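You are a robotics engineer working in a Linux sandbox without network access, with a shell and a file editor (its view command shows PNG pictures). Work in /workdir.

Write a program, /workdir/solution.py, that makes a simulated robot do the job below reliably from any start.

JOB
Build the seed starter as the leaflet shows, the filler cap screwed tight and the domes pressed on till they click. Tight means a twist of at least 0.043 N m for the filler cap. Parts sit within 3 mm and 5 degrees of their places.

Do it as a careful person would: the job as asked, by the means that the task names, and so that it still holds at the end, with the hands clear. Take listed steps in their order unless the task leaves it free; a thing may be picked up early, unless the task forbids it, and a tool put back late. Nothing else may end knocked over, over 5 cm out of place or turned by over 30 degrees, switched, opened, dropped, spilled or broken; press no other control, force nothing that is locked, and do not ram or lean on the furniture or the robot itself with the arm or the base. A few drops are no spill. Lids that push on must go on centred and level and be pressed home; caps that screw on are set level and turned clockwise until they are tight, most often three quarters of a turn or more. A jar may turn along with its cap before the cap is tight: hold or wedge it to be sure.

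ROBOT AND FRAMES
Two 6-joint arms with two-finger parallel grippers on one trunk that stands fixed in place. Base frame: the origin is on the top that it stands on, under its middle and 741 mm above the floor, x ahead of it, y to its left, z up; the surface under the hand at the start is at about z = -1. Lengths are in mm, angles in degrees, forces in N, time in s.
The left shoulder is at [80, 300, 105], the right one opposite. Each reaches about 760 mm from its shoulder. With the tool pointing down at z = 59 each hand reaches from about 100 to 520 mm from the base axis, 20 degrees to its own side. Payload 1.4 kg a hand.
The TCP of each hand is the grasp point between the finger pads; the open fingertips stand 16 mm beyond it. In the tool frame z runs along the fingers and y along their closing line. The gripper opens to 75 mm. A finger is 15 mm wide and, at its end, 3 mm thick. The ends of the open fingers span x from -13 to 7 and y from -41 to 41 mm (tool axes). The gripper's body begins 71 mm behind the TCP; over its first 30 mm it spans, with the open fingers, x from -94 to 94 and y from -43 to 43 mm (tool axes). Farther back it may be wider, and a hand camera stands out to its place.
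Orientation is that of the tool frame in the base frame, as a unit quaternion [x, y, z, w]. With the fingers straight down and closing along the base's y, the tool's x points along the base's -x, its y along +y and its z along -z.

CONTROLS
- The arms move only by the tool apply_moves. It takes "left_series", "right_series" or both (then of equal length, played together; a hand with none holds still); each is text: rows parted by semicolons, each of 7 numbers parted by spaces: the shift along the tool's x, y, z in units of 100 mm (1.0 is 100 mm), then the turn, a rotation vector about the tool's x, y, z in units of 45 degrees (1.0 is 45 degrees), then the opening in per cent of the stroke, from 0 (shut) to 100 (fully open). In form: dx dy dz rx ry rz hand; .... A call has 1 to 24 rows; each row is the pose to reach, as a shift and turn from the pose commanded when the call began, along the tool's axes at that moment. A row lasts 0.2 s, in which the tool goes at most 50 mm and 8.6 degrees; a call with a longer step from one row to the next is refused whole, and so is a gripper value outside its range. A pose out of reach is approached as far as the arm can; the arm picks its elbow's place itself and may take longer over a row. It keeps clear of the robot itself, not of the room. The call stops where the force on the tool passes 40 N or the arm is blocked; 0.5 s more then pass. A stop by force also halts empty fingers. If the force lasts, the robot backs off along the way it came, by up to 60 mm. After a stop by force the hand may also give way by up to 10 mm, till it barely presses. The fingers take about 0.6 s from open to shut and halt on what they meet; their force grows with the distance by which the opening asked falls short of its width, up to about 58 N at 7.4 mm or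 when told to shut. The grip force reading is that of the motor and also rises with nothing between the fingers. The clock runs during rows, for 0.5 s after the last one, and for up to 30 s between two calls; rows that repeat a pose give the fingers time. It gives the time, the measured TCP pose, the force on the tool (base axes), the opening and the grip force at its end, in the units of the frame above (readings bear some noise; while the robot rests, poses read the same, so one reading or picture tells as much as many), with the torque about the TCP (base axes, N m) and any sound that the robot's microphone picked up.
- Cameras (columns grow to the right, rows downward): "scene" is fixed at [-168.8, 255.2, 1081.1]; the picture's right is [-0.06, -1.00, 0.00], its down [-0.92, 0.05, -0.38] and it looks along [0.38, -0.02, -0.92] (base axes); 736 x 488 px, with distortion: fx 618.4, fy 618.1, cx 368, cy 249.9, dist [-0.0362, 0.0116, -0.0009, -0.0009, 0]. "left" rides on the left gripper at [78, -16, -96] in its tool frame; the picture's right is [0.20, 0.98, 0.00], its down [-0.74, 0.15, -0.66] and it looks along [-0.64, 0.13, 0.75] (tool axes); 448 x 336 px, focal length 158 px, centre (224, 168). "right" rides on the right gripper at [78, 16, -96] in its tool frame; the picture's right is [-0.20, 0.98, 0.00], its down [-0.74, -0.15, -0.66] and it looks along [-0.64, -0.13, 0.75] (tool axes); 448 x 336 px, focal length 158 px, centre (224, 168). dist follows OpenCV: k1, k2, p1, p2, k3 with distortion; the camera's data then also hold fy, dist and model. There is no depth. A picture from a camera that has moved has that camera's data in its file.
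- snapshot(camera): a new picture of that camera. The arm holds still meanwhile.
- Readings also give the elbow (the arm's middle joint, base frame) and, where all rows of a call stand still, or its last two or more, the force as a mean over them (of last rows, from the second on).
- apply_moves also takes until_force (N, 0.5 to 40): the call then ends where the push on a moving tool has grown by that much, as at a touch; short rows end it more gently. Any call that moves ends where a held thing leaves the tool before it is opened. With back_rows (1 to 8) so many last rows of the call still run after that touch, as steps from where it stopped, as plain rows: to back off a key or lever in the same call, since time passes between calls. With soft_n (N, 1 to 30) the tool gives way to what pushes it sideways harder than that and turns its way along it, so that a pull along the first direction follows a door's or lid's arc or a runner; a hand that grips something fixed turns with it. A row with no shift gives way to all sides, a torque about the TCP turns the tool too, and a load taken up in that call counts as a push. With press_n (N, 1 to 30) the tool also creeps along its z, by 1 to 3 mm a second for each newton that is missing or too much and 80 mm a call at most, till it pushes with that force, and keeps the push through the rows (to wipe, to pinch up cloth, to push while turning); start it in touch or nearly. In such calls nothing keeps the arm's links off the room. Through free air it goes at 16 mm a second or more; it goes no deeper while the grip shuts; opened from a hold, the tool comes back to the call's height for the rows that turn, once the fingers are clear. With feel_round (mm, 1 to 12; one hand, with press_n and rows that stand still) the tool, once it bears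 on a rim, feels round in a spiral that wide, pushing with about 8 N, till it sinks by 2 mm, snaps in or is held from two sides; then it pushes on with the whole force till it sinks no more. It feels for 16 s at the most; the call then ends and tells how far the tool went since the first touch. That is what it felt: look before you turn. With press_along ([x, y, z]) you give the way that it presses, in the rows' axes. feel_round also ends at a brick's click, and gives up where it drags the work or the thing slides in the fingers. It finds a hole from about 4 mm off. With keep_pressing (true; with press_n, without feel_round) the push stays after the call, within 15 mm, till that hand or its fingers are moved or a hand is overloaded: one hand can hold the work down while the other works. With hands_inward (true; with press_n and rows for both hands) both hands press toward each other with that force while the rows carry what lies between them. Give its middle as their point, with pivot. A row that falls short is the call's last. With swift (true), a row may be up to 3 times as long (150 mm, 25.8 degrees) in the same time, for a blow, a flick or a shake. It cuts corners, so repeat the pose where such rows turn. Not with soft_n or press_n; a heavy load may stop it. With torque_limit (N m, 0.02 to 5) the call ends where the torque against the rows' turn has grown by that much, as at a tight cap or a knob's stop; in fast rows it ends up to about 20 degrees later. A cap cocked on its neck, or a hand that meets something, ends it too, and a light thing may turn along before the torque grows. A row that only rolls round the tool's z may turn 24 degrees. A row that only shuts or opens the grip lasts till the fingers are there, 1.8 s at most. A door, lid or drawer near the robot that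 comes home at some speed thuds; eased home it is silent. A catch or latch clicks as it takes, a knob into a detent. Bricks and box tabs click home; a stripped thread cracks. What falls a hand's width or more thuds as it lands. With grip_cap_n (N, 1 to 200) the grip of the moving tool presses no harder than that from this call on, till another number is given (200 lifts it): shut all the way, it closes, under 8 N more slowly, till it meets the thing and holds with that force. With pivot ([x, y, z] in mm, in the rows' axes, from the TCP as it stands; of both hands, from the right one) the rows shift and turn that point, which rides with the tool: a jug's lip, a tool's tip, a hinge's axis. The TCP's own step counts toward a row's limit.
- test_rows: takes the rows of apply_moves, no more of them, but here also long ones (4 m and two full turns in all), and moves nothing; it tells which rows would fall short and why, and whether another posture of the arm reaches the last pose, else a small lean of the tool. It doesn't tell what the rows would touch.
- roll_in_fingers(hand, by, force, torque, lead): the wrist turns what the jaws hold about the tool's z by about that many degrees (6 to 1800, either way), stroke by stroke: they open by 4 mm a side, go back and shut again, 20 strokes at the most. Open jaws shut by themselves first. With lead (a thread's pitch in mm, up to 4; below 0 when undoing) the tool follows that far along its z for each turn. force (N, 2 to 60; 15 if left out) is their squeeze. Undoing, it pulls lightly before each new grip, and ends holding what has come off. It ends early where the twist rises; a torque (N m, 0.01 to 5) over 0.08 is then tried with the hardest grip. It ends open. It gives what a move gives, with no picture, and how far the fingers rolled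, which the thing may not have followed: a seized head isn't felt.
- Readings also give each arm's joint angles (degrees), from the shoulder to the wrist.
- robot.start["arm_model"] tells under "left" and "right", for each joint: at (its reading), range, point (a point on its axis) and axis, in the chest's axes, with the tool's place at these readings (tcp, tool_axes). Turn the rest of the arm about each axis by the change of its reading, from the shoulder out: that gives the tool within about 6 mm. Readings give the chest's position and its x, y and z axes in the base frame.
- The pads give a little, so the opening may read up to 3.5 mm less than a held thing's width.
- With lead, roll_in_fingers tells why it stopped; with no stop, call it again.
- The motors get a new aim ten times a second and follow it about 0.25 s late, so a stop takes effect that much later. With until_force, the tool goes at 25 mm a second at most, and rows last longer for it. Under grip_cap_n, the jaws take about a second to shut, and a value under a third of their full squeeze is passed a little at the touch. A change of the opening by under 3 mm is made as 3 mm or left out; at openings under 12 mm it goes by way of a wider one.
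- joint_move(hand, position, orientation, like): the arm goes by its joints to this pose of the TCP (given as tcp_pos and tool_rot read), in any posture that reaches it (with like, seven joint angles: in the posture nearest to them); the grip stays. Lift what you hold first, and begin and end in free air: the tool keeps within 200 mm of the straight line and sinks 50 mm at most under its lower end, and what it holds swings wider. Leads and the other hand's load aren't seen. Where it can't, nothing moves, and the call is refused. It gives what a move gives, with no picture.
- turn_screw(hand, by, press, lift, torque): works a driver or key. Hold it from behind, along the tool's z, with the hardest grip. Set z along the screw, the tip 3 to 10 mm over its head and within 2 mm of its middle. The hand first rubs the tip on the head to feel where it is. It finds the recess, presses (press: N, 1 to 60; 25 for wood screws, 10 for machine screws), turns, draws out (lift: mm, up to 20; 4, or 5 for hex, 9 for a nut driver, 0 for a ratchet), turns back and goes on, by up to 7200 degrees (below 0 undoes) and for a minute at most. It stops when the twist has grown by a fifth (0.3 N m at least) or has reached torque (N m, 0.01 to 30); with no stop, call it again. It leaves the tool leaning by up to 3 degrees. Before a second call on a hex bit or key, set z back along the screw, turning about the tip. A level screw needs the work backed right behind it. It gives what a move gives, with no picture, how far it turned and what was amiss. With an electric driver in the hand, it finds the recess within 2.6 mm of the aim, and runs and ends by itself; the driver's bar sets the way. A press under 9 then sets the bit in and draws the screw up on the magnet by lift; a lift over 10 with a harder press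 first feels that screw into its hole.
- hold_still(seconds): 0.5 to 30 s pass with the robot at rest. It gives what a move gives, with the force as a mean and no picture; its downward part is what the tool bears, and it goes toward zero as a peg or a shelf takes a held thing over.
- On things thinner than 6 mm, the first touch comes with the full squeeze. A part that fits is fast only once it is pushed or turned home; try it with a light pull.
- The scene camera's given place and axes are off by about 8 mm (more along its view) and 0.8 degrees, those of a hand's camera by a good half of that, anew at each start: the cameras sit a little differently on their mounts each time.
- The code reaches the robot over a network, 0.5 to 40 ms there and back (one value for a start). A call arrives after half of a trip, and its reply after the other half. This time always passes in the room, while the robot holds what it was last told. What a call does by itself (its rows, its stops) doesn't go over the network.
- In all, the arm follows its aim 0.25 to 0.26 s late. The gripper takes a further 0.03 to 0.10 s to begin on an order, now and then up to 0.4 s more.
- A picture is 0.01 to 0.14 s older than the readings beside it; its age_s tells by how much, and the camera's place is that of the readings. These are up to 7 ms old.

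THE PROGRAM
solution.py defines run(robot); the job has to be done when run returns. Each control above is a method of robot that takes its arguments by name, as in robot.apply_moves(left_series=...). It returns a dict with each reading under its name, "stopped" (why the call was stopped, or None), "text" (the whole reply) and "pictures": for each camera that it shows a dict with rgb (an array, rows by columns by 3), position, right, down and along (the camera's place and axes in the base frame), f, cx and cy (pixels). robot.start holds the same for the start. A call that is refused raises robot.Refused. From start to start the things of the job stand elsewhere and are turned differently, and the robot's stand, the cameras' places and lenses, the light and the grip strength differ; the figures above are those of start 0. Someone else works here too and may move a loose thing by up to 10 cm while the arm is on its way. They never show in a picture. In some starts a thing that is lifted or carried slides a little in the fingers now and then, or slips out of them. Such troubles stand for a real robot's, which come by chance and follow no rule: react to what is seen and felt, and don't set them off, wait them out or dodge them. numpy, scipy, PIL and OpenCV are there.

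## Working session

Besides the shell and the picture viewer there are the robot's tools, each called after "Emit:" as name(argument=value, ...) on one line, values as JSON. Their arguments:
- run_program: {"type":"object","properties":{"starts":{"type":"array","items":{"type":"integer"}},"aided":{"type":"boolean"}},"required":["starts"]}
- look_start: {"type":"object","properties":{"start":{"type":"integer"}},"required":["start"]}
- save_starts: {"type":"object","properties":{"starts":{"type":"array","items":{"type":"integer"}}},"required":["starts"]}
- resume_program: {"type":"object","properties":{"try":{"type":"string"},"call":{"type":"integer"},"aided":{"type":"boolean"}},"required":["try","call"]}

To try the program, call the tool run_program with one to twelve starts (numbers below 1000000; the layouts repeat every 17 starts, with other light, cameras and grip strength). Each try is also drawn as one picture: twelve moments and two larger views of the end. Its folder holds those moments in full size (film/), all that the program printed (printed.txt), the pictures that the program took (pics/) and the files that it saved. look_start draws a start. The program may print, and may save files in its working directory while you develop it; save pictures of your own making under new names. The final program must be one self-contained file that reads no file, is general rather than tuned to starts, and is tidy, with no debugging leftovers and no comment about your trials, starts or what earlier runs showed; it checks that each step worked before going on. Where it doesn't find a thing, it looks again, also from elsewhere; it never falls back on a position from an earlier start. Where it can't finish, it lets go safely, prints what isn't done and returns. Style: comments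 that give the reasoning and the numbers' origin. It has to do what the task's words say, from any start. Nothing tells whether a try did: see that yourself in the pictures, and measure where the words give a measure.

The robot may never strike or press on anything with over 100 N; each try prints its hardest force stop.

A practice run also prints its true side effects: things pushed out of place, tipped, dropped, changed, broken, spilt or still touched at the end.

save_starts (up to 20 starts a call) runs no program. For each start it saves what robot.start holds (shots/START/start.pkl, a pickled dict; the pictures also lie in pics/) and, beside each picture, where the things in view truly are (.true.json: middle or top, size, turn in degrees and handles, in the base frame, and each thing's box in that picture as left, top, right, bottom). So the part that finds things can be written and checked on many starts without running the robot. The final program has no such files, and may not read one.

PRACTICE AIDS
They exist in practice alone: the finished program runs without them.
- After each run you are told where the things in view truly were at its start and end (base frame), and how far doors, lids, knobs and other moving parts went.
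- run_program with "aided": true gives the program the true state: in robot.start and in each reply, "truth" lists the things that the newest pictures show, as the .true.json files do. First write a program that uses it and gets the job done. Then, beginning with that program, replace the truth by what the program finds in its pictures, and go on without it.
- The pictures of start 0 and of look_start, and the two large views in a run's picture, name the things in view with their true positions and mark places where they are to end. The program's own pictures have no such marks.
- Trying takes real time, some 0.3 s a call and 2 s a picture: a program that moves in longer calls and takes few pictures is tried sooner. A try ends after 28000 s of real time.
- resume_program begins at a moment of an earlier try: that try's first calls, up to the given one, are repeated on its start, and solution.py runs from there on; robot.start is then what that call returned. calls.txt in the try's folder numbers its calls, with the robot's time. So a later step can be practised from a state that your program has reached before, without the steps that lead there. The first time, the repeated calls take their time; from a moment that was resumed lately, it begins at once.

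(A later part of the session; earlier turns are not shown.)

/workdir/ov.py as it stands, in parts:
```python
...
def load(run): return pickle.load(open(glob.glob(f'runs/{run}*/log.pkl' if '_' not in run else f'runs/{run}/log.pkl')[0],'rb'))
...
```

```bash
cd /workdir && cat src/e_move.py src/f_hand.py
```

```text
# ---------------------------------------------------------------- moving about

DOWN = np.diag([-1.0, 1, -1])
SHOULDER, ELBOW = np.eye(6)[1:3]
TUCKED = (-15, 105, 70, 90)  # the four middle joints with the hand drawn in and raised
# From small steps of each joint in free air: the least that it moves once it
# slips, and the scatter of where it then stops (degrees).
LEAST_STEP = np.array([0.3, 0.35, 0.7, 0.2, 0.2, 0.3])
SCATTER = np.array([0.12, 0.2, 0.25, 0.12, 0.08, 0.15])


def hand_pose(point, heading=0, tilt=0):
    """A tool pose in a part's axes. At heading 0 the fingers close along x and the
    camera is in front; tilt swings the fingertips from straight down toward the back."""
    return pose(point, rz(90 + heading) @ ry(-tilt) @ DOWN)


def eased(n):
    """n fractions of a way, setting off and arriving gently."""
    return (1 - np.cos(np.pi * np.arange(1, n + 1) / n)) / 2


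class Mover:
    """Moves the hand in the world's axes. Joint angles here are the true ones, not the readings."""

    def __init__(self, robot):
        self.arm = Arm(robot)
        self.world = World(self.arm)

    @property
    def held(self):
        return next((part for part in self.world.parts.values() if part.parent == HAND), None)

    def solve(self, T, seed=None):
        return self.arm.solve(inv(self.world.stand()) @ T, seed)

    def room(self, q):
        return -np.inf if q is None else self.arm.room(q - self.world.joint_error(q, 0))

    def reach(self, T, seed=None, strict=True):
        """Joint angles for a pose. High up the wrist cannot point straight down, so it may lean outward there."""
        side = unit(np.cross(T[:3, 3] - self.arm.points[0], Z))
        lean = 0
        while lean < 20 and (q := self.solve(nudged(T, np.r_[0, 0, 0, side * np.radians(lean)]), seed)) is not None:
            if self.room(q) > 1.8:
                return q
            lean += max(0.2, 0.6 * (2 - self.room(q)))
        if strict:
            raise Trouble("the pose is out of reach")
        return None

    def extent(self):
        """Points all over the hand and what it holds, in tool axes."""
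        points = hand_points(self.arm.gap)
        if self.held:
            points = np.vstack([points, carry(self.held.place, self.held.points * self.world.scale)])
        return points

    def clearance(self, tools, points, ignore=()):
        """For each tool pose, how far its points are from everything that stands about."""
        world = self.world
        P = np.concatenate([carry(T, points) for T in tools])
        on_board = carry(inv(world.where(world.board)), P)
        # The leaflet leans back behind the board. The robot's camera pole is wider at its foot, as wide as the arm's.
        leaflet = np.maximum(0.89 * (112 * world.scale + 0.51 * on_board[:, 2] - on_board[:, 1]), on_board[:, 2] - 280)
        pole = norm(P[:, :2])
        feet = np.minimum(pole - 70, norm(P[:, :2] - self.arm.points[0, :2]) - 45)
        d = np.min([leaflet, P[:, 2] + 9 * world.scale, pole - 30, np.maximum(feet, P[:, 2] - 110)], 0)
        for part in world.parts.values():  # one that is lost may well be near where it was
            if part.in_hand or part in ignore:
                continue
            local = carry(inv(world.where(part)), P) / world.scale
            near = ((local > part.box[0] - 45) & (local < part.box[1] + 45)).all(1)
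            for solid in part.solids if near.any() else ():
                d[near] = np.minimum(d[near], solid.distance(local[near]) * world.scale)
        return np.minimum(d.reshape(len(tools), -1).min(1), 40)

    def aim_for(self, q, way):
        lead = self.arm.lag(q, way)
        return q - self.world.joint_error(q, lead) + lead

    def follow(self, path, free=True, rest=2, **options):
        """Go through joint angles, one a row. A joint that need not move keeps its aim, and so stays stuck."""
        arm = self.arm
        if not arm.aim_known:
            arm.retake(arm.q)
        before, at, aim, aims = arm.q, self.world.joints(), arm.aim, []
        run = np.zeros(6)  # how far each joint has gone since it last turned back
        for q in path:
            step = np.where(np.abs(q - at) > 0.02, q - at, 0)
            run, at = np.where(step * run < 0, 0, run) + step, at + step
            aim = np.where(step != 0, self.aim_for(at, np.sign(run)), aim)
            aims.append(aim)
        arm.send(aims + [aim] * rest, **options)
        if free:
            arm.learn_lag(before, np.sign(run) * (np.abs(run) > 1.3 * LEAST_STEP))

    def glide(self, goal, step=6.0, free=True):
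        """Move the tool in a straight line, by about step mm a row."""
        start, q = self.world.tool(), self.world.joints()
        d = offset(goal, start)
        path = []
        for t in eased(3 + int(max(norm(d[:3]), 200 * norm(d[3:])) / step)):
            q = self.reach(nudged(start, t * d), q)
            path.append(q)
        self.follow(path, free)

    def route(self, q0, q1, margin, joint=SHOULDER):
        """The straight way in the joints, with the shoulder raised wherever something is near, or
        else the elbow, which serves better close to the arm's foot. None if both fail."""
        stand, points = self.world.stand(), self.extent()

        def clear(angles):
            # Height counts as well, since something may have been put in the way unseen.
            tools = [stand @ self.arm.tool(q) for q in angles]
            return np.c_[self.clearance(tools, points), [carry(T, points)[:, 2].min() / 3 for T in tools]]

        n = 3 + int(np.abs((q1 - q0) / [2.5, 2.5, 2.5, 4, 4, 6]).max())
        line = np.linspace(q0, q1, n)
        have = clear(line)
        ramp = 4 * np.arange(n)[:, None]
        need = np.minimum(margin, np.minimum(have[0] + ramp, have[-1] + ramp[::-1]))
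        lift = np.zeros(n)
        while (low := (have < need).any(1)).any() and lift.max() < 50:
            lift[low] += 2
            have[low] = clear(line[low] - np.outer(lift[low], joint))
        # One smooth arch over all the humps.
        for _ in range(n * n):
            lift[1:-1] = np.maximum(lift[1:-1], (lift[:-2] + lift[2:]) / 2)
        path = np.vstack([q0, line - np.outer(np.r_[lift[1], lift[1:-1], lift[-2]], joint), q1])
        if not low.any() and (clear(path[1:-1]) > need - 5).all() and min(map(self.room, path)) > 0:
            return path
        return self.route(q0, q1, margin, ELBOW) if joint is SHOULDER else None

    def travel(self, goal, margin=22):
        """Take the hand to a pose in free air, round whatever is in the way."""
        q0, q1 = self.world.joints(), self.reach(goal)
        path = self.route(q0, q1, margin)
        if path is None:
            # Drawn in and raised, the hand passes in front of the tallest things.
            stops = [q0, *(np.r_[q[0], TUCKED, q[5]] for q in (q0, q1)), q1]
            legs = [self.route(a, b, margin) for a, b in zip(stops, stops[1:])]
            if any(leg is None for leg in legs):
                raise Trouble("there is no free way")
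            path = np.vstack(legs)
        far = np.r_[0, np.cumsum(norm(np.diff(path, axis=0) / [5, 5, 5, 6, 6, 6]) + 1e-6)]
        at = eased(3 + int(far[-1] * 1.1)) * far[-1]
        self.follow(np.array([np.interp(at, far, angles) for angles in path.T]).T)

    def settle(self, goal, point=(0, 0, 0), across=1.0, height=1.5, degrees=1.5, tries=8, short=0):
        """Bring a point of the tool to where it is at the goal, using as few joints as will do:
        each one that moves adds its scatter. Returns whether it got within the tolerances.
        With short, it stops so much higher, on the arc along which a dip reaches the goal."""
        scaled = np.diag(1 / np.r_[across, across, height, np.radians(degrees) * np.ones(3)])
        if short:
            arc = self.arm.jacobian(self.world.joints(), point)[:, 1]
            scaled[:2, 2] = -arc[:2] / arc[2] / across
            goal = nudged(goal @ pose(point), short * arc / arc[2]) @ inv(pose(point))
        for left in range(tries, -1, -1):
            miss = scaled @ offset(goal @ pose(point), self.world.tool() @ pose(point))
            if np.abs(miss).max() < 1 or not left:
                return np.abs(miss).max() < 1
            q = self.world.joints()
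            J = scaled @ self.arm.jacobian(q, point)
            options = []
            for chosen in np.indices([2] * 6).reshape(6, -1).T[1:]:
                step = np.linalg.lstsq(J * chosen, miss, rcond=None)[0] * chosen
                remains = (miss - J @ step) ** 2 + (J * J) @ (chosen * SCATTER ** 2)
                options.append(((remains ** 2).sum(), step))
            step = min(options, key=first_item)[1]
            # A step too small to break a joint loose is taken with a run-up.
            run_up = np.sign(step) * 1.7 * LEAST_STEP * (np.abs(step) < 1.3 * LEAST_STEP)
            self.follow([q - run_up] * (3 if run_up.any() else 0) + [q + step])
            if np.abs(q + step - self.world.joints()).max() > 1.3:
                return False  # something is in the way

    def steps_for(self, shift, point, joints):
        """Steps of some joints that shift a point of the tool along as many world axes ({axis: mm}).
        The other joints stay stuck, so they add no scatter."""
        step = np.zeros(6)
        J = self.arm.jacobian(self.world.joints(), point)
        step[joints] = np.linalg.solve(J[np.ix_(list(shift), joints)], list(shift.values()))
        return step

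    def dip(self, mm, point):
        """Lower a point of the tool by the shoulder alone."""
        q, step = self.world.joints(), self.steps_for({2: -mm}, point, [1])
        self.follow([q + t * step for t in eased(5)], free=False)

    def push(self, force, point=(0, 0, 0), slide=(0, 0, 0), rows=4):
        """Lean on what the tool touches with a force (N, world axes) through a point of the tool, sliding
        by so many mm. Each joint's spring is wound up by its share, so the hand is not driven elsewhere."""
        q, step = self.world.joints(), self.steps_for(dict(enumerate(slide)), point, [0, 1, 3])
        wound = np.degrees(self.arm.jacobian(q, point)[:3].T) @ force / 1000 / STIFFNESS
        lead = wound + self.arm.lag(q, np.where(step != 0, np.sign(step), np.clip(wound / 0.5, -1, 1)))
        aim = q + step - self.world.joint_error(q, lead) + lead
        self.arm.send([self.arm.aim + t * (aim - self.arm.aim) for t in [*eased(rows), 1]])

    def relax(self):
        self.push(np.zeros(3), rows=2)

    def fingers(self, opening, **options):
        self.arm.opening = np.clip(opening, 0, STROKE)
        self.arm.send([self.arm.aim] * 3, **options)
# ---------------------------------------------------------------- taking and setting

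ANY_WAY = range(-180, 180, 15)
FINGERTIP = 16.3  # mm beyond the TCP
STANDOFF = 40.0  # the hand comes and goes along its fingers, over this distance

# The squeeze (N) for each kind of part: light for peat and thin plastic, hard for what is held far from its middle.
SQUEEZE = {"pump": 25, "deck": 45, "cap": 12, "basket": 12, "pellet": 5, "dome": 16, "mast": 50, "lamp": 50}
# The ways to take a part, best first: its width there, the spot for the
# fingertips, headings and tilts. Tall parts need a tilt, as the wrist cannot
# point straight down so high up. The deck is held by the web between two holes.
GRIPS = {
    "pump": [(12.8, (0, 0, 38), ANY_WAY, (0, 10, 20))],
    "deck": [(25.5, (x, y, 4), (heading,), (0, 8, 16)) for y, heading in ((-2.5, 0), (2.5, 180)) for x in (5, -57)],
    "cap": [(35, (0, 0, 3), ANY_WAY, (0,))],
    "basket": [(50, (0, 0, 42), ANY_WAY, (0, 10, 20))],
    "pellet": [(28.3, (0, 0, 44), ANY_WAY, (10, 20, 0, 30))],
    "dome": [(49, (0, 0, 6), ANY_WAY, (0, 10, 20))],
    "mast": [(20, (0, 0, 130), (0, 180), (28, 34))],
    "lamp": [(29, LAMP_SLEEVE + 4 * Z, (0,), (38,))],
}
# Grips that serve to turn a part round or to stand it up; here the fingers aim at the spot. The
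# hand's tilts before and after share the quarter turn, which keeps it off the board in both.
ANY_TILT = range(-142, 143, 8)
SPARE_GRIPS = {
    "pump": [(12.8, (0, 0, 48), ANY_WAY, range(-110, 111, 8))],
    "deck": [(26, (NECK_X, 0, 22), ANY_WAY, (0, 15, -15))],
    "cap": [(35, (0, 0, 10), ANY_WAY, (-20, 0, 20))],
    "basket": [(50, (0, 0, 44), ANY_WAY, ANY_TILT)],
    "pellet": [(28.3, (0, 0, 44), ANY_WAY, ANY_TILT)],
    "dome": [(49, (0, 0, 12), ANY_WAY, (-20, 0, 20))],
    "mast": [(20, (0, 0, 146), (0, 180), ANY_TILT), (12, (0, 0, 146), (-90, 90), ANY_TILT)],
    "lamp": [(38.6, (x, -29.6, 11), (-90, 90), (0, 12)) for x in (-32, 32)]
            + [(29, LAMP_SLEEVE + 16 * Z, (0, 180), (-20, 0, 20))],
}
Grip = namedtuple("Grip", "tool width")  # the tool's pose in the part's axes, and the part's width there


def backed(T, mm=STANDOFF):
    return T @ pose(-mm * Z)


class Handler(Mover):
    """Finds parts, chooses grips, takes parts and sets them down."""

    def __init__(self, robot):
        super().__init__(robot)
        self.memo = {}  # grips and comforts, kept during one choice

    def spares_foot(self, T):
        """The camera's middle has to stay 95 mm from the axis of the arm's foot; this is what is left over."""
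        return norm(carry(T, MOUNT[:3, 3])[:2] - self.arm.points[0, :2]) - 95

    def comfort(self, T, opening, part, rise=15):
        """How well the hand can work on a part in this pose and up to rise mm above it: -inf if not at all."""
        if T[2, 2] > -0.45 or abs(T[2, 1]) > 0.45:  # the fingers point down and close about level
            return -np.inf
        key = (*T.round(2).ravel(), opening)
        if key not in self.memo:
            self.memo[key] = -np.inf
            clear = self.clearance([T, raised(T, 8), backed(T)], hand_points(opening), self.world.family(part))
            foot = min(self.spares_foot(T), self.spares_foot(backed(T)))
            if clear.min() > 0.5 and foot > 0 and self.room(q := self.solve(T)) > 2:
                room = min(self.room(q), self.room(self.solve(raised(T, rise), q)))
                if room > -3 and self.reach(backed(T), q, strict=False) is not None:
                    self.memo[key] = min(*clear[1:], 9) + 0.5 * min(room, 12) + 0.3 * min(foot, 20) - 0.02 * abs(q[5])
        return self.memo[key]

    def best_turn(self, part, goal, grip):
        """Of the turns that leave a part looking the same at its goal, the handiest: its comfort and the goal so turned."""
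        turned = [goal @ pose(R=rz(angle)) for angle in range(0, 360, SYMMETRY[part.kind] or 15)]
        return max([(self.comfort(T @ grip.tool, grip.width + 8, part, 5), T) for T in turned], key=first_item)

    def grips(self, part, spare):
        """The grips for a part, each after what it costs for not being the first choice."""
        scale = self.world.scale
        for i, (width, spot, headings, tilts) in enumerate(GRIPS[part.kind]):
            for (k, tilt), heading in product(enumerate(tilts), headings):
                yield 3 * i + k, Grip(hand_pose(np.array(spot) * scale + FINGERTIP * Z, heading, tilt), width * scale)
        for i, (width, spot, headings, tilts) in enumerate(SPARE_GRIPS[part.kind] if spare else ()):
            for heading, tilt, depth in product(headings, tilts, (8, 13)):
                yield i + depth - 7, Grip(backed(hand_pose(np.array(spot) * scale, heading, tilt), depth), width * scale)

    def best_grip(self, part, source, goal, spare=False):
        """The grip that best takes a part from the source to the goal (None if none does), after its merit."""
        if (part, spare) not in self.memo:
            self.memo[part, spare] = list(self.grips(part, spare))
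        best = -np.inf, None
        for cost, grip in self.memo[part, spare]:
            merit = self.comfort(source @ grip.tool, grip.width + 14, part) - cost
            if merit > -np.inf:
                best = max(best, (merit + self.best_turn(part, goal, grip)[0], grip), key=first_item)
        return best

    def free_spots(self, part, turns):
        """Poses on the board, with any of the turns, in which a part has room all round."""
        world, spots = self.world, []
        step = 40 if norm(part.box[1, :2]) > 50 else 80
        points = part.points * world.scale
        for x, y, R in product(range(-250, 120, step), range(-160, 0, 3 * step // 4), turns):
            place = world.resting(part, np.array((x, y, 0)) * world.scale, R)
            overhang = world.board.solids[0].distance(carry(place, points) * (1, 1, 0) / world.scale).max()
            spot = world.where(world.board) @ place
            if overhang < 25 and self.clearance([raised(spot, 15)], points, [part])[0] > 14:
                spots.append(spot)
        return spots

    def views_of(self, point):
        """Hand poses that show a spot from different sides, in the part of the picture that the fingers leave free."""
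        bearing = np.degrees(np.arctan2(*(point - self.arm.points[0])[1::-1]))
        views, points = [], self.extent()
        for heading, tilt in ((0, 0), (60, 0), (-60, 0), (0, 22), (100, 0), (-100, 0)):
            for distance in (120, 170, 220):
                T = backed(hand_pose(point, bearing - 90 + heading, tilt), distance)
                if self.spares_foot(T) > 0 and self.reach(T, strict=False) is not None and self.clearance([T], points)[0] > 20:
                    views.append(T)
                    break
        return views

    def find(self, part):
        """Look for a part where it was last, then round about, until two views agree on how it lies."""
        world = self.world
        likely = [Sighting(part.parent, part.place, False)]
        likely += [Sighting(world.board, pose(np.array(spot[:3]) * world.scale, rz(spot[3])), True)
                   for _, kind, _, spot in PACKING if kind == part.kind]
        likely += [Sighting(world.parts[parent], pose(np.array(seat) * world.scale), False) for name, parent, seat in STEPS
                   if world.parts[name].kind == part.kind]
        last = world.spot(part, part.box.mean(0))[:3, 3] * (1, 1, 0)
        spots = [last + way for way in (0, -130 * X, 140 * Y, -140 * Y, 110 * X)]
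        spots += [world.spot(world.board, (x, -70, 0))[:3, 3] for x in (-220, 0, 220)]
        part.lost = True
        if not self.held:
            self.arm.opening = STROKE
        sighted = []
        for spot in spots:
            spot[2] = world.floor(spot + 120 * Z, world.standing())[0]
            views, latest = self.views_of(spot)[:2], []
            for _ in range(5):
                if not views:
                    break
                self.travel(views.pop(0))
                world.look()
                sighting = world.seek(part, likely + latest)
                if sighting is None:
                    continue
                T, eye = world.where(sighting.parent) @ sighting.place, world.view.camera[:3, 3]
                marks = carry(T, (part.box.mean(0) + [0 * Z, 30 * Z]) * world.scale)
                note('sighted', sighting.parent.name, marks[0], int(tilt_of(sighting.place)), int(yaw_of(sighting.place)), sighting.flat)  # dev
                if any(norm(marks - earlier).max() < 7 and norm(eye - other_eye) > 30 for earlier, other_eye in sighted):
                    slack = spread((2, 2, 0.3), (0.3, 0.3, 2)) if sighting.flat else spread(2, 3)
                    world.put(part, sighting.parent, sighting.place, slack)
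                    world.absorb()
                    return
                sighted.append((marks, eye))
                latest = [sighting]
                views = [T for T in self.views_of(marks[0]) if norm(carry(T, MOUNT[:3, 3]) - eye) > 40][:1] + views

    def look_at(self, part):
        """Take a look, and make sure that a part is where it was, going by what shows best of it and all it carries."""
        world = self.world
        world.look(part)
        witness = max(world.family(part), key=lambda p: p.shown)
        note('at', witness.name, witness.shown, witness.edge_match, float(witness.colour_match))  # dev
        moved = not witness.seen
        if part.seen and witness.edge_match < 0.65 and part.parent is world.board and part.kind in ("tank", "deck", "lamp"):
            # Slid along itself, a long part still fits most of its old edges.
            rival = world.seek(part, [Sighting(part.parent, part.place, True)])
            moved = rival and norm(offset(world.where(rival.parent) @ rival.place, world.where(part))[:3]) > 10
        if moved:
            part.lost = True
            raise Trouble(f"the {part.name} is not where it was")

    def shut_on(self, part, width):
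        self.fingers(0, grip_cap_n=SQUEEZE[part.kind])
        # The pads give by up to 3.5 mm.
        if not -4.5 < self.arm.gap - width < 2.5:
            raise Trouble(f"the fingers have closed to {self.arm.gap:.0f} mm, not {width:.0f} mm")
        self.arm.least_gap = self.arm.gap - 5

    def open_by(self, mm):
        self.arm.least_gap = -np.inf
        self.fingers(self.arm.gap + mm)

    def take(self, part, grip):
        """Grip a part, lift it free and see how it sits in the hand."""
        world = self.world
        self.arm.opening = grip.width + 14
        self.travel(backed(world.where(part) @ grip.tool))
        self.look_at(part)
        self.glide(backed(world.where(part) @ grip.tool, 20))
        self.look_at(part)
        self.settle(backed(world.where(part) @ grip.tool, 20), across=2, height=3, degrees=2, tries=2)
        self.glide(world.where(part) @ grip.tool, free=False)
        self.settle(world.where(part) @ grip.tool, across=1.2, height=1.5, tries=3)
        place = inv(world.tool()) @ world.where(part)
        self.shut_on(part, grip.width)
        # The closing fingers centre the part between them.
        place[1, 3] -= carry(place, grip.tool[:3, 3])[1]
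        world.put(part, HAND, place, spread((1.2, 0.3, 0.5), (0.3, 0.4, 1.5), -place[:3, 3]))
        # The baskets' rack and the mast's holder are up to 42 mm deep.
        self.glide(raised(world.tool(), 52 if part.kind in ("basket", "mast") else 28), free=False)
        world.look()

    def let_go(self, parent, place):
        """Leave the held part at a place on its new parent, and draw the hand back."""
        self.relax()
        self.world.put(self.held, parent, place, spread((0.6, 0.6, 0.2), (0.1, 0.1, 0.3)))
        self.open_by(9)
        self.glide(backed(self.world.tool()), free=False)

    def own_grip(self):
        return Grip(inv(self.held.place), self.arm.gap)

    def set_down(self, spots=()):
        """Set the held part down at the handiest of some poses on the board; by default, upright on any free spot."""
        world, part = self.world, self.held
        self.memo.clear()
        spots = spots or self.free_spots(part, [rz(0), rz(35)])
        spot = max([self.best_turn(part, T, self.own_grip()) for T in spots], key=first_item)[1]
        self.travel(raised(spot, 15) @ inv(part.place))
        world.look()
        self.glide(raised(spot, -3) @ inv(part.place), step=4, free=False)
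        landed = nudged(spot, offset(world.where(part), spot) * (1, 1, 0, 0, 0, 1))
        self.let_go(world.board, inv(world.where(world.board)) @ landed)

    def grip_for(self, part, source, goal):
        """The grip for fitting a part, after its merit. The mast cannot be stood up first, so any grip has to do."""
        best = self.best_grip(part, source, goal)
        return self.best_grip(part, source, goal, True) if part.kind == "mast" and not best[1] else best

    def turn_round(self, part, goal):
        """Move a part to a free spot, turned so that it can be taken the way its goal needs. If it
        has fallen over and cannot be stood up from there, lay it down so that it can."""
        all_round = range(0, 360, 45)
        upright = [rz(a) for a in {"deck": [0], "lamp": (-15, 10, 35), "pump": all_round, "mast": []}.get(part.kind, [0])]
        lying = [rz(a) @ rx(90) for a in all_round if part.box[1, 2] > 50]
        best = (-np.inf,)
        for turns in (upright, lying):
            for spot in self.free_spots(part, turns):
                if turns is upright or part.kind == "mast":
                    onward = self.grip_for(part, spot, goal)[0]
                else:
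                    onward = max(self.best_grip(part, spot, pose(spot[:3, 3] * (1, 1, 0), spot[:3, :3] @ rx(-90) @ R), True)[0]
                                 for R in upright)
                if onward > best[0] + 0.3:
                    merit, grip = self.best_grip(part, self.world.where(part), spot, True)
                    best = max(best, (min(merit + 5, onward), grip, spot), key=first_item)
            if best[0] > -np.inf:
                note('turn round', best[0], best[2][:2, 3], yaw_of(best[2]), tilt_of(best[2]), best[1].tool[:3, 3], 180 - tilt_of(best[1].tool))  # dev
                self.take(part, best[1])
                return self.set_down([best[2]])
        raise Trouble(f"there is no way to take the {part.name}")

    def fetch(self, part, goal):
        """Have a part in the hand in such a way that it can be brought to the goal. Returns the goal's handiest turn."""
        for _ in range(4):
            self.memo.clear()
            if self.held:
                return self.best_turn(part, goal, self.own_grip())[1]
            merit, grip = self.grip_for(part, self.world.where(part), goal)
            if grip:
                note('grip', merit, self.solve(self.world.where(part) @ grip.tool))  # dev
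                self.take(part, grip)
                note('in hand', d6(offset(inv(part.place), grip.tool)), self.arm.gap)  # dev
            else:
                self.turn_round(part, goal)
        raise Trouble(f"the {part.name} does not stay as it is set down")
```

```bash
cd /workdir && cat src/g_job.py src/z_dev.py
```

```text
# ---------------------------------------------------------------- the job

HOVER = 7.0  # mm over a mouth while aiming: corrections with a run-up dip by up to 5 mm
PROBE = 5.0  # mm by which a part is first let into its mouth; if it lands on the rim, that is under 10 N
# For each kind: how far over its seat it enters the mouth, how far in it is
# let go or pressed on, and the play (mm and degrees of turn) within which it is aimed.
Fit = namedtuple("Fit", "depth lowered play twist")
FITS = {
    "pump": Fit(7.9, 7.9, 0.6, 1.0),
    "deck": Fit(7.8, 7.8, 0.5, 0.25),
    "cap": Fit(12.7, 8.3, 0.5, 5),
    "basket": Fit(40.4, 40.4, 2.0, 5),
    "pellet": Fit(51.4, 41, 1.5, 5),
    "dome": Fit(6.3, 2.7, 0.5, 5),
    "mast": Fit(43.1, 43.1, 1.2, 1.2),
    "lamp": Fit(24, 24, 1.2, 1.2),
}
# Where a part is tried next if it has landed on the rim, in mm along the line
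# of sight, along which the camera judges worst, and across it.
RETRIES = [(0, 0), (0, 0), (0.8, 0), (-0.8, 0), (0, 0.6), (0, -0.6), (1.7, 0), (-1.7, 0)]
# How a part that has jammed half way is rocked, in degrees about the tank's x and y.
ROCKING = [(0, 0), (-3, 0), (3, 0), (0, 2.5), (0, -2.5), (-5, 0), (0, 0)]
# Where the TCP goes for a first picture of the whole kit, and where next if that shows too little.
OUTLOOKS = [(250, 340, 160), (230, 420, 170), (230, 250, 170)]
# Views that between them show the whole board: the hand's spot on it, heading and tilt.
VIEWS = [((0, -100, 140), 70, 0), ((130, -90, 125), 10, 20), ((190, -90, 110), -70, 0),
         ((40, -90, 120), -90, 0), ((-130, -110, 115), -30, 15), ((-200, -110, 105), 50, 0)]
# Rise of the wrist's torque (N m) that shows a tight cap: the 0.043 asked for,
# and more than the 0.04 by which the joints' friction wavers.
TIGHT = 0.1
TRIES = 6  # at each step


class Builder(Handler):
    """Goes through the leaflet's steps."""

    def survey(self):
        """Find the board, then look over it from all sides. That places the parts and calibrates arm and camera."""
        self.arm.retake(self.arm.solve(raised(self.arm.tool(self.arm.q), 20)))
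        for outlook in OUTLOOKS:
            self.world = world = World(self.arm)
            self.follow([self.reach(pose(outlook, DOWN))])
            # The board lies crosswise within this arm's reach; the search covers all that is left to chance by that.
            world.put(world.board, None, pose((345, 375, 0), rz(-90)), spread((25, 50, 0.01), (0.01, 0.01, 5)))
            if world.look(first=True) > 0.7:
                break
        else:
            raise Trouble("the kit is nowhere to be seen")
        for view in VIEWS:
            self.travel(world.where(world.board) @ hand_pose(*view), 30)
            world.look()

    def look(self):
        """Look at the work. The lamp head, held by its sleeve, hides all but scraps of it, which would mislead."""
        return self.world.look(self.world.parts["tank"], hand_only=self.held is self.world.parts["lamp"])

    def nose(self):
        """The point of the held part that goes in first, in tool axes."""
        return carry(self.held.place, LAMP_SLEEVE * self.world.scale * (self.held.kind == "lamp"))

    def nose_off(self, goal):
        """How far the held part's nose is from where it would be at a tool pose."""
        return carry(self.world.tool(), self.nose()) - carry(goal, self.nose())

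    def leaning(self, goal, degrees, pivot=(0, 0, 0), shift=(0, 0, 0)):
        """A tool pose, leant about a point (from the held part's nose) and shifted, all in the tank's axes."""
        axes = self.world.where(self.world.parts["tank"])[:3, :3]
        about = pose(carry(goal, self.nose()) + axes @ pivot, axes)
        return about @ pose(shift, turn(np.radians([*degrees, 0]))) @ inv(about) @ goal

    def probe(self, goal, fit):
        """Aim the held part from just over a mouth, then let it down. goal gives the tool's pose as last seen."""
        self.glide(raised(goal(), HOVER))
        for _ in range(2 if fit.play < 1 else 1):
            self.look()
            self.settle(goal(), self.nose(), fit.play, 2.5, (1.5, 1.5, fit.twist), short=HOVER)
        self.dip(self.nose_off(goal())[2] + PROBE, self.nose())

    def hook(self, goal, fit):
        """Start a square end where the mouth cannot be seen closely enough: leant so that
        one corner leads, it lands 4 mm to the safe side, slides till it catches and straightens up."""
        axes = self.world.where(self.world.parts["tank"])[:3, :3]
        side = 1 if self.held.kind == "lamp" else -1  # the sleeve goes over its mate, the mast into it
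        corner, lean = side * np.array([10.3, 6.3, 0]) * self.world.scale, side * np.array([-12, 8])
        # The mast's top gives by some millimetres, as the mast is loose in its socket.
        give = np.array([-1, -2, 0]) * (side > 0)

        def tell(what):  # dev
            c = carry(inv(goal()), carry(goal(), self.nose()) + axes @ corner)  # dev
            note(what, axes.T @ (carry(self.world.tool(), c) - carry(goal(), c)), axes.T @ d6(offset(self.world.tool(), goal()))[3:], self.arm.force)  # dev

        self.probe(lambda: self.leaning(goal(), lean, corner, (4, 3.5, -2) + give / 2), fit)
        tell('touch')  # dev
        slide = (axes @ (give - 3.5) - self.nose_off(goal())) * (1, 1, 0)
        self.push(axes @ (-1, -1, -1.5), self.nose(), slide, rows=8)
        tell('slid')  # dev
        self.glide(self.leaning(goal(), lean / 2, corner, (-1, -1, -10) + give), step=3, free=False)
        tell('half')  # dev
        self.glide(raised(goal(), -12), step=3, free=False)
        tell('upright')  # dev

    def work_in(self, goal, rocking):
        """Lean on the held part, rocking it if need be, till it is at the goal. 6 N cannot tip the tank."""
        for k, degrees in enumerate(rocking):
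            if k:
                lead = max(self.nose_off(goal)[2] - 8, -2)
                self.glide(self.leaning(goal, degrees, shift=lead * Z), step=3, free=False)
            self.push(-6 * Z, self.nose())
            note('pushed', self.nose_off(goal)[2], self.arm.force)  # dev
            if self.nose_off(goal)[2] < 2.5:
                break
        if any(degrees):
            self.glide(raised(goal, -3), step=3, free=False)

    def insert(self, part, parent, seat):
        """Lower the held part into its mouth, trying again where it lands on the rim."""
        world, fit = self.world, FITS[part.kind]
        square = part.kind in ("mast", "lamp")

        def at(height):
            return raised(world.where(parent) @ seat, fit.depth * world.scale + height) @ inv(part.place)

        self.travel(at(22))
        if part.kind != "lamp":
            self.look_at(world.parts["tank"])
        for along, across in RETRIES:
            sideways = world.tool()[:3, 1]
            aside = pose((along * np.cross(sideways, Z) + across * sideways) * (2 if square else 1))
            (self.hook if square else self.probe)(lambda: aside @ at(0), fit)
            self.look()
            note('probe', self.nose_off(at(0))[2], self.arm.force)  # dev
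            if self.nose_off(at(0))[2] < 2.3 - min(PROBE, fit.lowered):  # 2.3 mm is what the arm's give may account for
                break
            self.dip(-HOVER, self.nose())
        else:
            raise Trouble(f"the {part.name} does not go in")
        down = at(-fit.lowered * world.scale)
        if fit.lowered > 15:
            self.glide(raised(down, -1), step=4, free=False)
        if self.nose_off(down)[2] > -1 and not square:
            self.dip(self.nose_off(down)[2] + 3, self.nose())
        note('lowered', self.nose_off(down)[2], self.arm.force)  # dev
        if square or self.nose_off(down)[2] > 1.5:
            self.work_in(down, ROCKING if square else ROCKING[:1])
        if not -6 < self.nose_off(down)[2] < 3:
            raise Trouble(f"the {part.name} does not come to rest at its depth")

    def press(self, point, most):
        """Push down through a point of the tool, harder and harder. Returns whether there has been a click."""
        for force in range(10, most + 1, 5):
            if "snap" not in self.arm.sounds:
                self.push(-force * Z, point)
                note('press', force, self.arm.force)  # dev
        return "snap" in self.arm.sounds

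    def click_on(self, dome, basket, seat):
        """Press the held dome home. The fingers may land on the basket first; then press on its top instead."""
        world, tip = self.world, np.array([4, 0, FINGERTIP])
        if self.press(self.nose(), 25):
            return self.let_go(basket, seat)
        self.let_go(basket, raised(seat, FITS["dome"].depth - FITS["dome"].lowered))
        self.fingers(0)
        self.look_at(dome)
        top = pose(world.spot(dome, dome.box[1] * Z)[:3, 3], world.tool()[:3, :3]) @ pose(-tip)
        self.glide(raised(top, HOVER))
        self.settle(top, tip, 1.5, 2.5, 3, short=HOVER)
        self.dip(HOVER + 3, tip)
        if not self.press(tip, 35):
            raise Trouble(f"the {dome.name} has not clicked")
        world.put(dome, basket, seat, spread(0.3, 0.1))
        self.glide(backed(world.tool(), 20), free=False)
        self.open_by(60)

    def swing(self, cap, hold, degrees, sink=0):
        """Turn the hand about the cap's axis, clockwise from above, and return its pose.
        hold is the tool's pose on the cap, but for that turn."""
        axis, q, path = self.world.where(cap), self.world.joints(), []
        now = yaw_of(inv(axis) @ self.world.tool() @ inv(hold))
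        for t in np.linspace(0, 1, 2 + int(abs(degrees) / 6))[1:]:
            q = self.reach(axis @ pose(-t * sink * Z, rz(now - t * degrees)) @ hold, q)
            path.append(q)
        self.follow(path, free=False)
        return axis @ pose(R=rz(now - degrees)) @ hold

    def screw(self, cap, deck, seat):
        """Turn the cap stroke by stroke until it is down on its seat and holds against the fingers.
        The wrist rolls from 70 to about -75 degrees in each stroke, well inside its range."""
        world = self.world
        width, hold, twists = 2 * cap.box[1, 0] * world.scale, hand_pose(16 * Z) @ pose(2 * X), []
        if self.held:
            own_hold = inv(cap.place)
            world.put(cap, deck, raised(seat, FITS["cap"].depth - FITS["cap"].lowered), spread((0.3, 0.3, 1), 0.1))
            self.swing(cap, own_hold, self.arm.q[5] + 90, 2)
            self.relax()
            self.open_by(12)
        else:
            height = (world.where(cap) - world.where(deck) @ seat)[2, 3]
            world.put(cap, deck, raised(seat, height), spread((0.3, 0.3, 1), 0.1))
            self.arm.opening = width + 12
            self.travel(backed(world.where(cap) @ hold))
            self.look()
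            self.glide(world.where(cap) @ hold)
        for _ in range(10):
            self.swing(cap, hold, self.arm.q[5] - 70)
            self.look()
            self.settle(self.swing(cap, hold, 4), across=1.0, height=2, degrees=(1.5, 1.5, 5), tries=5)
            self.shut_on(cap, width)
            stiff = False
            while self.arm.q[5] > -60 and not stiff:
                self.swing(cap, hold, 35, 1)
                twists.append(self.arm.moment[2])
                stiff = twists[-1] - min(np.median(twists), 0.09) > TIGHT  # turning freely, the wrist reads up to 0.09
                note('turn', self.arm.q[5], (inv(world.tool()) @ world.where(cap))[:3, 3], self.arm.force, self.arm.moment * 100, self.arm.gap)  # dev
            self.relax()
            self.open_by(12)
            world.loosen(cap, spread((0.01, 0.01, 1.5), 0.01))
            self.look_at(cap)
            height = cap.place[2, 3] - seat[2, 3]
            note('cap', cap.place[:3, 3] / world.scale, tilt_of(cap.place), stiff)  # dev
            if stiff and height < 1:
                return self.glide(backed(world.tool()), free=False)
        raise Trouble("the cap does not get tight")

    def off_seat(self, part, parent, seat):
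        """How far a part's middle is from where it belongs, in mm."""
        middle = part.box.mean(0) * self.world.scale
        return norm(carry(self.world.where(part), middle) - carry(self.world.where(parent) @ seat, middle))

    def fit(self, name, parent, spot):
        """One try at a step of the leaflet, from whatever state the last try has left."""
        world = self.world
        part, parent = world.parts[name], world.parts[parent]
        fit, seat = FITS[part.kind], pose(np.array(spot) * world.scale)
        for thing in world.parts.values():
            needed = thing in [part] + parent.chain()
            if thing.lost and needed or not thing.lost and thing.missed > 1 and thing.parent is world.board:
                self.find(thing)
            if thing.lost and needed:
                raise Trouble(f"the {thing.name} is nowhere to be seen")
        # A cap on its neck only needs turning; a dome is not on unless it has clicked.
        near = {"cap": 7, "dome": 3 * ("snap" in self.arm.sounds)}.get(part.kind, 3)
        if self.held or self.off_seat(part, parent, seat) >= near:
            goal = raised(world.where(parent) @ seat, (fit.depth - fit.lowered) * world.scale + 2)
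            turned = seat @ inv(goal) @ self.fetch(part, goal)
            self.arm.sounds = ""
            self.insert(part, parent, turned)
            if part.kind == "dome":
                self.click_on(part, parent, turned)
            elif part.kind != "cap":
                self.let_go(parent, turned)
        if part.kind == "cap":
            return self.screw(part, parent, seat)
        self.look_at(part)
        note(name, 'SEATED', part.edge_match, float(part.colour_match), part.place[:3, 3] - seat[:3, 3], int(tilt_of(part.place)), self.off_seat(part, parent, seat))  # dev
        if self.off_seat(part, parent, seat) > 3:
            raise Trouble(f"the {part.name} does not sit in its place")

    def back_off(self, trouble, put_down):
        """After a trouble, get the hand into free air."""
        world, part = self.world, self.held
        if part and isinstance(trouble, Slipped):
            T = inv(world.where(world.board)) @ world.where(part)
            world.put(part, world.board, pose(T[:3, 3] * (1, 1, 0), rz(yaw_of(T))), NUDGE)
            part.lost = True
        if self.held:
            self.glide(raised(world.tool(), FITS[part.kind].depth + 10), free=False)
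            if put_down:
                self.set_down()
        else:
            self.open_by(10)
            self.glide(backed(world.tool()), free=False)

    def recover(self, trouble, put_down):
        """Back off; that may meet with a trouble of its own."""
        for _ in range(3):
            try:
                return self.back_off(trouble, put_down)
            except Trouble as further:
                note('further', further)  # dev
                trouble = further

    def do(self, name, *seat):
        """Try a step until it is done, and return whether it is. After every second failure the part
        is set down and taken anew; the mast only after the last, as it hardly stands by itself."""
        self.arm.sounds = ""
        for attempt in range(1, TRIES + 1):
            try:
                self.fit(name, *seat)
                return True
            except Trouble as trouble:
                print(f"{name}: {trouble}")
                note(f"{name}: {trouble}")  # dev
                self.recover(trouble, attempt % (TRIES if name == "mast" else 2) == 0)
        return False

    def withdraw(self):
        """Take the hand to the side of the board that leaves it more room."""
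        sides = [self.world.where(self.world.board) @ hand_pose((x, -110, 150)) for x in (-260, 260)]
        self.travel(sides[self.clearance(sides, self.extent()).argmax()])


def run(robot):
    builder = Builder(robot)
    left = list(STEPS)
    try:
        builder.survey()
        while left and builder.do(*left[0]):
            left.pop(0)
        builder.withdraw()
    except Trouble as trouble:
        print(trouble)
    print("Not fitted: " + ", ".join(step[0] for step in left) if left else "The seed starter is built.")


# ---- development only
import pickle, time, traceback, zlib
np.set_printoptions(precision=1, suppress=True, linewidth=200)
LOG = []
NOTES = []
def note(*a):
    NOTES.append(f"[{len(LOG)}] " + " ".join(f"{x:.2f}" if isinstance(x, float) else str(x) for x in a))
def say(*a):
    note(*a); print(NOTES[-1])
def d6(d): return np.r_[d[:3], np.degrees(d[3:])]
class Recorder:
    def __init__(s, r):
        s.r = r; s.start = r.start; s.Refused = r.Refused
    def __getattr__(s, name):
        def call(**kw):
            o = getattr(s.r, name)(**kw)
            LOG.append(dict(name=name, kw=kw, o=o))
            extra = {k: v for k, v in o.items() if not k.startswith(('left_', 'right_', 'chest', 'left joints', 'right joints')) and k not in ('text', 'truth', 'pictures', 'clock', 'taken') and v is not None}
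            if extra and name != 'test_rows': note('EXTRA', name, extra)
            return o
        return call
_look, _put, _loosen = World.look, World.put, World.loosen
FOCUS, EVENTS, INSIDE, KNOWN = [None], [], [0], {}
def _dev_put(w, part, parent, place, doubt):
    if not INSIDE[0] and LOG: EVENTS.append(('put', part.name, getattr(parent, 'name', parent), place.copy(), doubt))
    _put(w, part, parent, place, doubt)
def _dev_loosen(w, part, doubt):
    if not INSIDE[0] and LOG: EVENTS.append(('loosen', part.name, doubt))
    _loosen(w, part, doubt)
World.put, World.loosen = _dev_put, _dev_loosen
def _dev_look(w, *a, **k):
    aim = w.arm.aim.copy(); lost = [n for n, p in w.parts.items() if p.lost]
    INSIDE[0] = 1; m = _look(w, *a, **k); INSIDE[0] = 0
    LOG[-1].update(events=EVENTS[:], watched=[p.name for p in a], kw=k, focus=FOCUS[0], lost=lost); EVENTS.clear()
    lay = w.layout(); e, o = w.expected_edges(lay); parts = list(lay)
    n = sum(x['name'] == 'snapshot' for x in LOG)
    LOG[-1].update(aim=aim, px=w.view.project(e[:, 0])[0].astype('f4'), camera=w.view.camera, scale=w.scale, tool=w.tool(), hidden=np.packbits(w.view.hidden),
                   state=np.array([0 if not p.seen else 2 if p.in_hand else 1 for p in parts] + [3])[o].astype('u1'), poses={p.name: T for p, T in lay.items()})
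    bad = [f'{p.name}:{p.shown:.0f}/{p.edge_match:.2f}/{p.colour_match:.2f}' for p in parts[1:] if p.shown >= 20 and (not p.seen or p.in_hand)]
    tr = LOG[-1]['o'].get('truth'); more = []
    if tr:
        tr = tr['things'] if isinstance(tr, dict) else tr
        def true(p):
            if p not in lay: return None
            c = carry(lay[p], p.box.mean(0) * w.scale) - w.errors[38] * Z
            if p.kind == 'deck': c[2] -= 3.9
            key = {'lamp': 'head'}.get(p.kind, p.kind)
            t = min((t for t in tr if t['name'].endswith(key) and 'centre' in t), key=lambda t: norm(t['centre'] - c), default=None)
            return t and (c - t['centre'], t)
        KNOWN.update({t['name']: t for t in tr if t['name'].endswith('tank')}); tr = tr + list(KNOWN.values())
        ref = true(w.parts['tank']); p = w.parts.get(FOCUS[0])
        if p in lay and true(p):
            e, t = true(p); more = ['| err', e - (ref[0] if ref else 0), 'true', *[int(v) for v in t['centre']], 'tilt', t['tilt'], 'yaw', int(t['yaw'])]
    note(f'look#{n}', float(m), *bad, *more)
    return m
World.look = _dev_look
_settle = Mover.settle
def _dev_settle(m, goal, point=(0, 0, 0), *a, **k):
    n = len(LOG); f = lambda: d6(offset(goal @ pose(point), m.world.tool() @ pose(point))); d0 = f()
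    ok = _settle(m, goal, point, *a, **k)
    note('settle', ok, len(LOG) - n, d0, '->', f())
    return ok
Mover.settle = _dev_settle
STATES = {}
def _state(b):
    w, a = b.world, b.arm
    return pickle.dumps(dict(
        arm={k: v for k, v in vars(a).items() if k != 'robot'},
        world={k: v for k, v in vars(w).items() if k not in ('arm', 'board', 'parts', 'view')},
        job={k: v for k, v in vars(b).items() if k not in ('arm', 'world', 'memo')},
        parts={n: ({k: v for k, v in vars(p).items() if k not in ('palette', 'solids', 'parent', 'box', 'points')}, getattr(p.parent, 'name', p.parent), {k: v for k, v in vars(p.palette).items() if k in ('own', 'other')}) for n, p in w.parts.items()}))
def _restore(b, blob):
    s = pickle.loads(blob); w = b.world
    vars(b.arm).update(s['arm']); vars(w).update(s['world']); vars(b).update(s['job'])
    for n, (v, parent, pal) in s['parts'].items():
        p = w.parts[n]; vars(p).update(v); p.parent = w.parts.get(parent, parent); vars(p.palette).update(pal)
if 'Builder' in globals():
    _survey, _fit = Builder.survey, Builder.fit
    def _dev_survey(b):
        if RESUME: _restore(b, zlib.decompress(SAVED[1][RESUME[1]][1])); b.skip = True
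        else: _survey(b)
    def _dev_fit(b, name, *a):
        if RESUME and name == RESUME[1]: b.skip = False
        if getattr(b, 'skip', False) or (ONLY and not any(o in name for o in ONLY)): return
        if name not in STATES: STATES[name] = (BASE + len(LOG), zlib.compress(_state(b)))
        FOCUS[0] = name; note('=====', name, 'call', BASE + len(LOG))
        return _fit(b, name, *a)
    Builder.survey, Builder.fit = _dev_survey, _dev_fit
_insert, _follow = Builder.insert, Mover.follow
def _dev_insert(b, part, *a):
    b.drop = DROP.pop(part.name, None)
    if b.drop == 'any': b.drop = abs(b.arm.q[0] * 1000) % 1 * 0.7 + 0.1; say('dropping', part.name, b.drop)
    return _insert(b, part, *a)
def _dev_follow(b, path, *a, **k):
    share, b.drop = getattr(b, 'drop', None), None
    if share is None: return _follow(b, path, *a, **k)
    _follow(b, path[:int(share * len(path)) + 1]); b.open_by(12); b.fingers(0)
    raise Slipped('let fall for practice')
Builder.insert, Mover.follow = _dev_insert, _dev_follow
_do = Builder.do
Builder.do = lambda b, *a: _do(b, *a) or bool(ONLY)
_run = run
def run(robot):
    global SAVED, BASE
    t = time.time(); r = Recorder(robot); BASE = 0
    if RESUME:
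        SAVED = pickle.load(open(f'/workdir/runs/{RESUME[0]}/state.pkl', 'rb')); r.start = SAVED[0]; BASE = SAVED[1][RESUME[1]][0]
    try: _run(r)
    except Exception: say(' | '.join(l.strip().replace('File "solution.py", ', '') for l in traceback.format_exc().split('\n') if l[:4] != '    ' and '_dev' not in l)[-500:])
    finally:
        print(len(LOG), 'calls', sum(x['name'] == 'snapshot' for x in LOG), 'pics', round(time.time() - t), 's', 'cpu', round(time.process_time()))
        if type(robot).__name__ != 'Offline':
            pickle.dump((r.start, LOG), open('log.pkl', 'wb')); open('notes.txt', 'w').write('\n'.join(NOTES) + '\n')
            pickle.dump((r.start, STATES), open('state.pkl', 'wb'))
```

```bash
cd /workdir && ls runs | tail -12 && cat n.sh && cat ed.py && cat > /tmp/q.py <<'E'
import pickle,glob,numpy as np
np.set_printoptions(precision=0,suppress=True,linewidth=200)
for f in sorted(glob.glob('runs/02[234]*/log.pkl')):
    try: s,L=pickle.load(open(f,'rb'))
    except Exception as e: print(f,e); continue
    Q=np.array([np.array(x['o']['left_joint angles'])[[0,1,3,4,5,6]] for x in L if 'left_joint angles' in x['o']])
    print(f,Q.min(0),Q.max(0))
    for i,x in enumerate(L):
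        for k,v in x['o'].items():
            if 'out of reach' in k: print('   ',i,np.array(x['o']['left_joint angles']),np.array(x['o']['left_tcp_pos']),k,str(v)[:260])
print(s['arm_model']['left']['range'], s['arm_model']['left']['point'])
E
python /tmp/q.py | cut -c1-420 | head -40
```

```text
022_start27
022_start29
022_start30
022_start31
022_start32
022_start33
023_start26
023_start27
023_start29
023_start32
024_start34
024_start35
#!/bin/bash
# n.sh RUN step [grep -v pattern]
awk -v s="===== $2" 'index($0,"=====")&&!index($0,s){p=0} index($0,s){p=1} p' runs/$1/notes.txt | grep -Ev "${3:-zzzz}" | sed -E 's/ +/ /g; s/\[ /[/g; s/ \]/]/g; s/\. / /g; s/\.\]/]/g' | cut -c1-190
def sub(f,a,b,n=1):
    import glob
    f=glob.glob(f'src/{f}_*.py')[0] if len(f)==1 else f
    s=open(f).read(); assert s.count(a)==n or (n==0 and a in s),(f,s.count(a),a); open(f,'w').write(s.replace(a,b))
def cut(f,a,b,new):
    """replace from the start of a up to the start of b (None: the end)"""
    import glob
    f=glob.glob(f'src/{f}_*.py')[0] if len(f)==1 else f
    s=open(f).read(); assert s.count(a)==1,(f,s.count(a),a); i=s.index(a); j=len(s) if b is None else s.index(b,i+1); open(f,'w').write(s[:i]+new+s[j:])
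runs/022_start24/log.pkl [ -68.  -26.   56.   14.   67. -101.] [ 62.  46. 144.  86. 102.  57.]
runs/022_start26/log.pkl [-55. -23.  63.  50.  77. -82.] [ 64.  42. 141.  86. 104.  56.]
runs/022_start27/log.pkl [-53. -20.  77.  56.  77. -82.] [ 64.  24. 139.  86. 104.  57.]
runs/022_start29/log.pkl [-66. -22.  54.  53.  75. -98.] [ 24.  37. 132.  86.  94.  57.]
runs/022_start30/log.pkl [-68. -24.  66.  52.  76. -93.] [ 56.  31. 132.  86.  97.  57.]
runs/022_start31/log.pkl [-65. -28.  50.  14.  70. -98.] [ 67.  49. 148.  86. 102.  66.]
runs/022_start32/log.pkl [-55. -15.  69.  54.  76. -83.] [ 61.  25. 131.  86. 101.  59.]
runs/022_start33/log.pkl [-65. -21.  67.  52.  76. -94.] [ 54.  32. 133.  87.  97.  58.]
runs/023_start26/log.pkl [-78. -21.  62.  10.  73. -81.] [ 64.  41. 145.  86. 104.  64.]
runs/023_start27/log.pkl [-74. -20.  61.  12.  73. -82.] [ 64.  43. 137.  86. 104.  57.]
runs/023_start29/log.pkl [ -75.  -22.   37.   16.   65. -108.] [ 47.  56. 135.  86. 100.  62.]
runs/023_start32/log.pkl [ -64.  -16.   56.   13.   71. -100.] [ 61.  40. 131.  87. 101.  59.]
runs/024_start34/log.pkl [-57. -47.  70.  34.  46. -76.] [ 45.  28. 154.  87. 102.  56.]
    107 [-49. -45.   0. 153.  35.  51. -38.] [246. 388.  75.] left hand out of reach, approached as far as the arm can row 4 (row 4: the arm would meet the robot's body; short by 6.0 mm and 0.0 degrees)
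    110 [-55. -46.   0. 150.  45.  48. -44.] [229. 388.  86.] left hand out of reach, approached as far as the arm can row 6 (row 6: the arm would meet the robot's body; short by 8.0 mm and 0.0 degrees)
    113 [-55. -46.   0. 149.  46.  48. -45.] [229. 387.  90.] left hand out of reach, approached as far as the arm can row 3 (row 3: the arm would meet the robot's body; short by 8.0 mm and 0.0 degrees)
    115 [-57. -47.   0. 147.  50.  46. -48.] [226. 387. 100.] left hand out of reach, approached as far as the arm can row 3 (row 3: the arm would meet the robot's body; short by 4.0 mm and 0.0 degrees)
    119 [-47. -46.   0. 154.  34.  53. -36.] [248. 386.  74.] left hand out of reach, approached as far as the arm can row 5 (row 5: the arm would meet the robot's body; short by 4.0 mm and 0.0 degrees)
    122 [-51. -47.   0. 151.  41.  51. -40.] [236. 387.  85.] left hand out of reach, approached as far as the arm can row 5 (row 5: the arm would meet the robot's body; short by 6.0 mm and 0.0 degrees)
    125 [-52. -47.   0. 151.  42.  50. -41.] [234. 387.  86.] left hand out of reach, approached as far as the arm can row 3 (row 3: the arm would meet the robot's body; short by 8.0 mm and 0.0 degrees)
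    128 [-53. -47.   0. 150.  43.  50. -42.] [233. 387.  89.] left hand out of reach, approached as far as the arm can row 3 (row 3: the arm would meet the robot's body; short by 9.0 mm and 0.0 degrees)
    132 [-48. -45.   0. 153.  35.  52. -36.] [247. 387.  72.] left hand out of reach, approached as far as the arm can row 5 (row 5: the arm would meet the robot's body; short by 5.0 mm and 0.0 degrees)
    135 [-50. -46.   0. 151.  40.  51. -39.] [237. 385.  80.] left hand out of reach, approached as far as the arm can row 5 (row 5: the arm would meet the robot's body; short by 10.0 mm and 0.0 degrees)
    138 [-50. -46.   0. 151.  41.  51. -39.] [237. 385.  80.] left hand out of reach, approached as far as the arm can row 1 (row 1: the arm would meet the robot's body; short by 5.0 mm and 1.0 degrees)
    141 [-50. -46.   0. 151.  41.  51. -39.] [237. 385.  80.] left hand out of reach, approached as far as the arm can row 1 (row 1: the arm would meet the robot's body; short by 6.0 mm and 1.0 degrees)
    143 [-50. -46.   0. 151.  41.  51. -39.] [237. 385.  80.] left hand out of reach, approached as far as the arm can row 1 (row 1: the arm would meet the robot's body; short by 5.0 mm and 1.0 degrees)
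    146 [-50. -46.   0. 151.  41.  51. -39.] [237. 385.  80.] left hand out of reach, approached as far as the arm can row 1 (row 1: the arm would meet the robot's body; short by 4.0 mm and 0.0 degrees)
    149 [-50. -46.   0. 151.  41.  51. -39.] [237. 385.  80.] left hand out of reach, approached as far as the arm can row 1 (row 1: the arm would meet the robot's body; short by 3.0 mm and 0.0 degrees)
    152 [-50. -46.   0. 151.  41.  51. -39.] [237. 385.  80.] left hand out of reach, approached as far as the arm can row 1 (row 1: the arm would meet the robot's body; short by 5.0 mm and 1.0 degrees)
    154 [-50. -46.   0. 151.  41.  51. -39.] [237. 384.  80.] left hand out of reach, approached as far as the arm can row 2 (row 2: the arm would meet the robot's body; short by 10.0 mm and 4.0 degrees)
    157 [-50. -47.   0. 151.  41.  51. -39.] [237. 385.  82.] left hand out of reach, approached as far as the arm can row 1 (row 1: the arm would meet the robot's body; short by 4.0 mm and 1.0 degrees)
    160 [-50. -47.   0. 151.  41.  51. -39.] [237. 385.  82.] left hand out of reach, approached as far as the arm can row 1 (row 1: the arm would meet the robot's body; short by 5.0 mm and 1.0 degrees)
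    163 [-50. -47.   0. 151.  41.  51. -39.] [237. 385.  82.] left hand out of reach, approached as far as the arm can row 1 (row 1: the arm would meet the robot's body; short by 6.0 mm and 1.0 degrees)
runs/024_start35/log.pkl [-66. -28.  59.  51.  75. -94.] [ 24.  33. 132.  87.  94.  60.]
[[-148.0, 173.0], [-88.0, 118.0], [0.0, 0.0], [2.0, 175.0], [-88.0, 88.0], [2.0, 178.0], [-118.0, 118.0]] [[60.0, 300.0, -40.9], [80.0, 299.8, 0.0], [80.0, 299.8, 0.0], [191.2, 298.5, 239.5], [443.3, 295.7, 249.2], [483.0, 295.3, 175.3], [443.6, 295.1, 139.9]]
```

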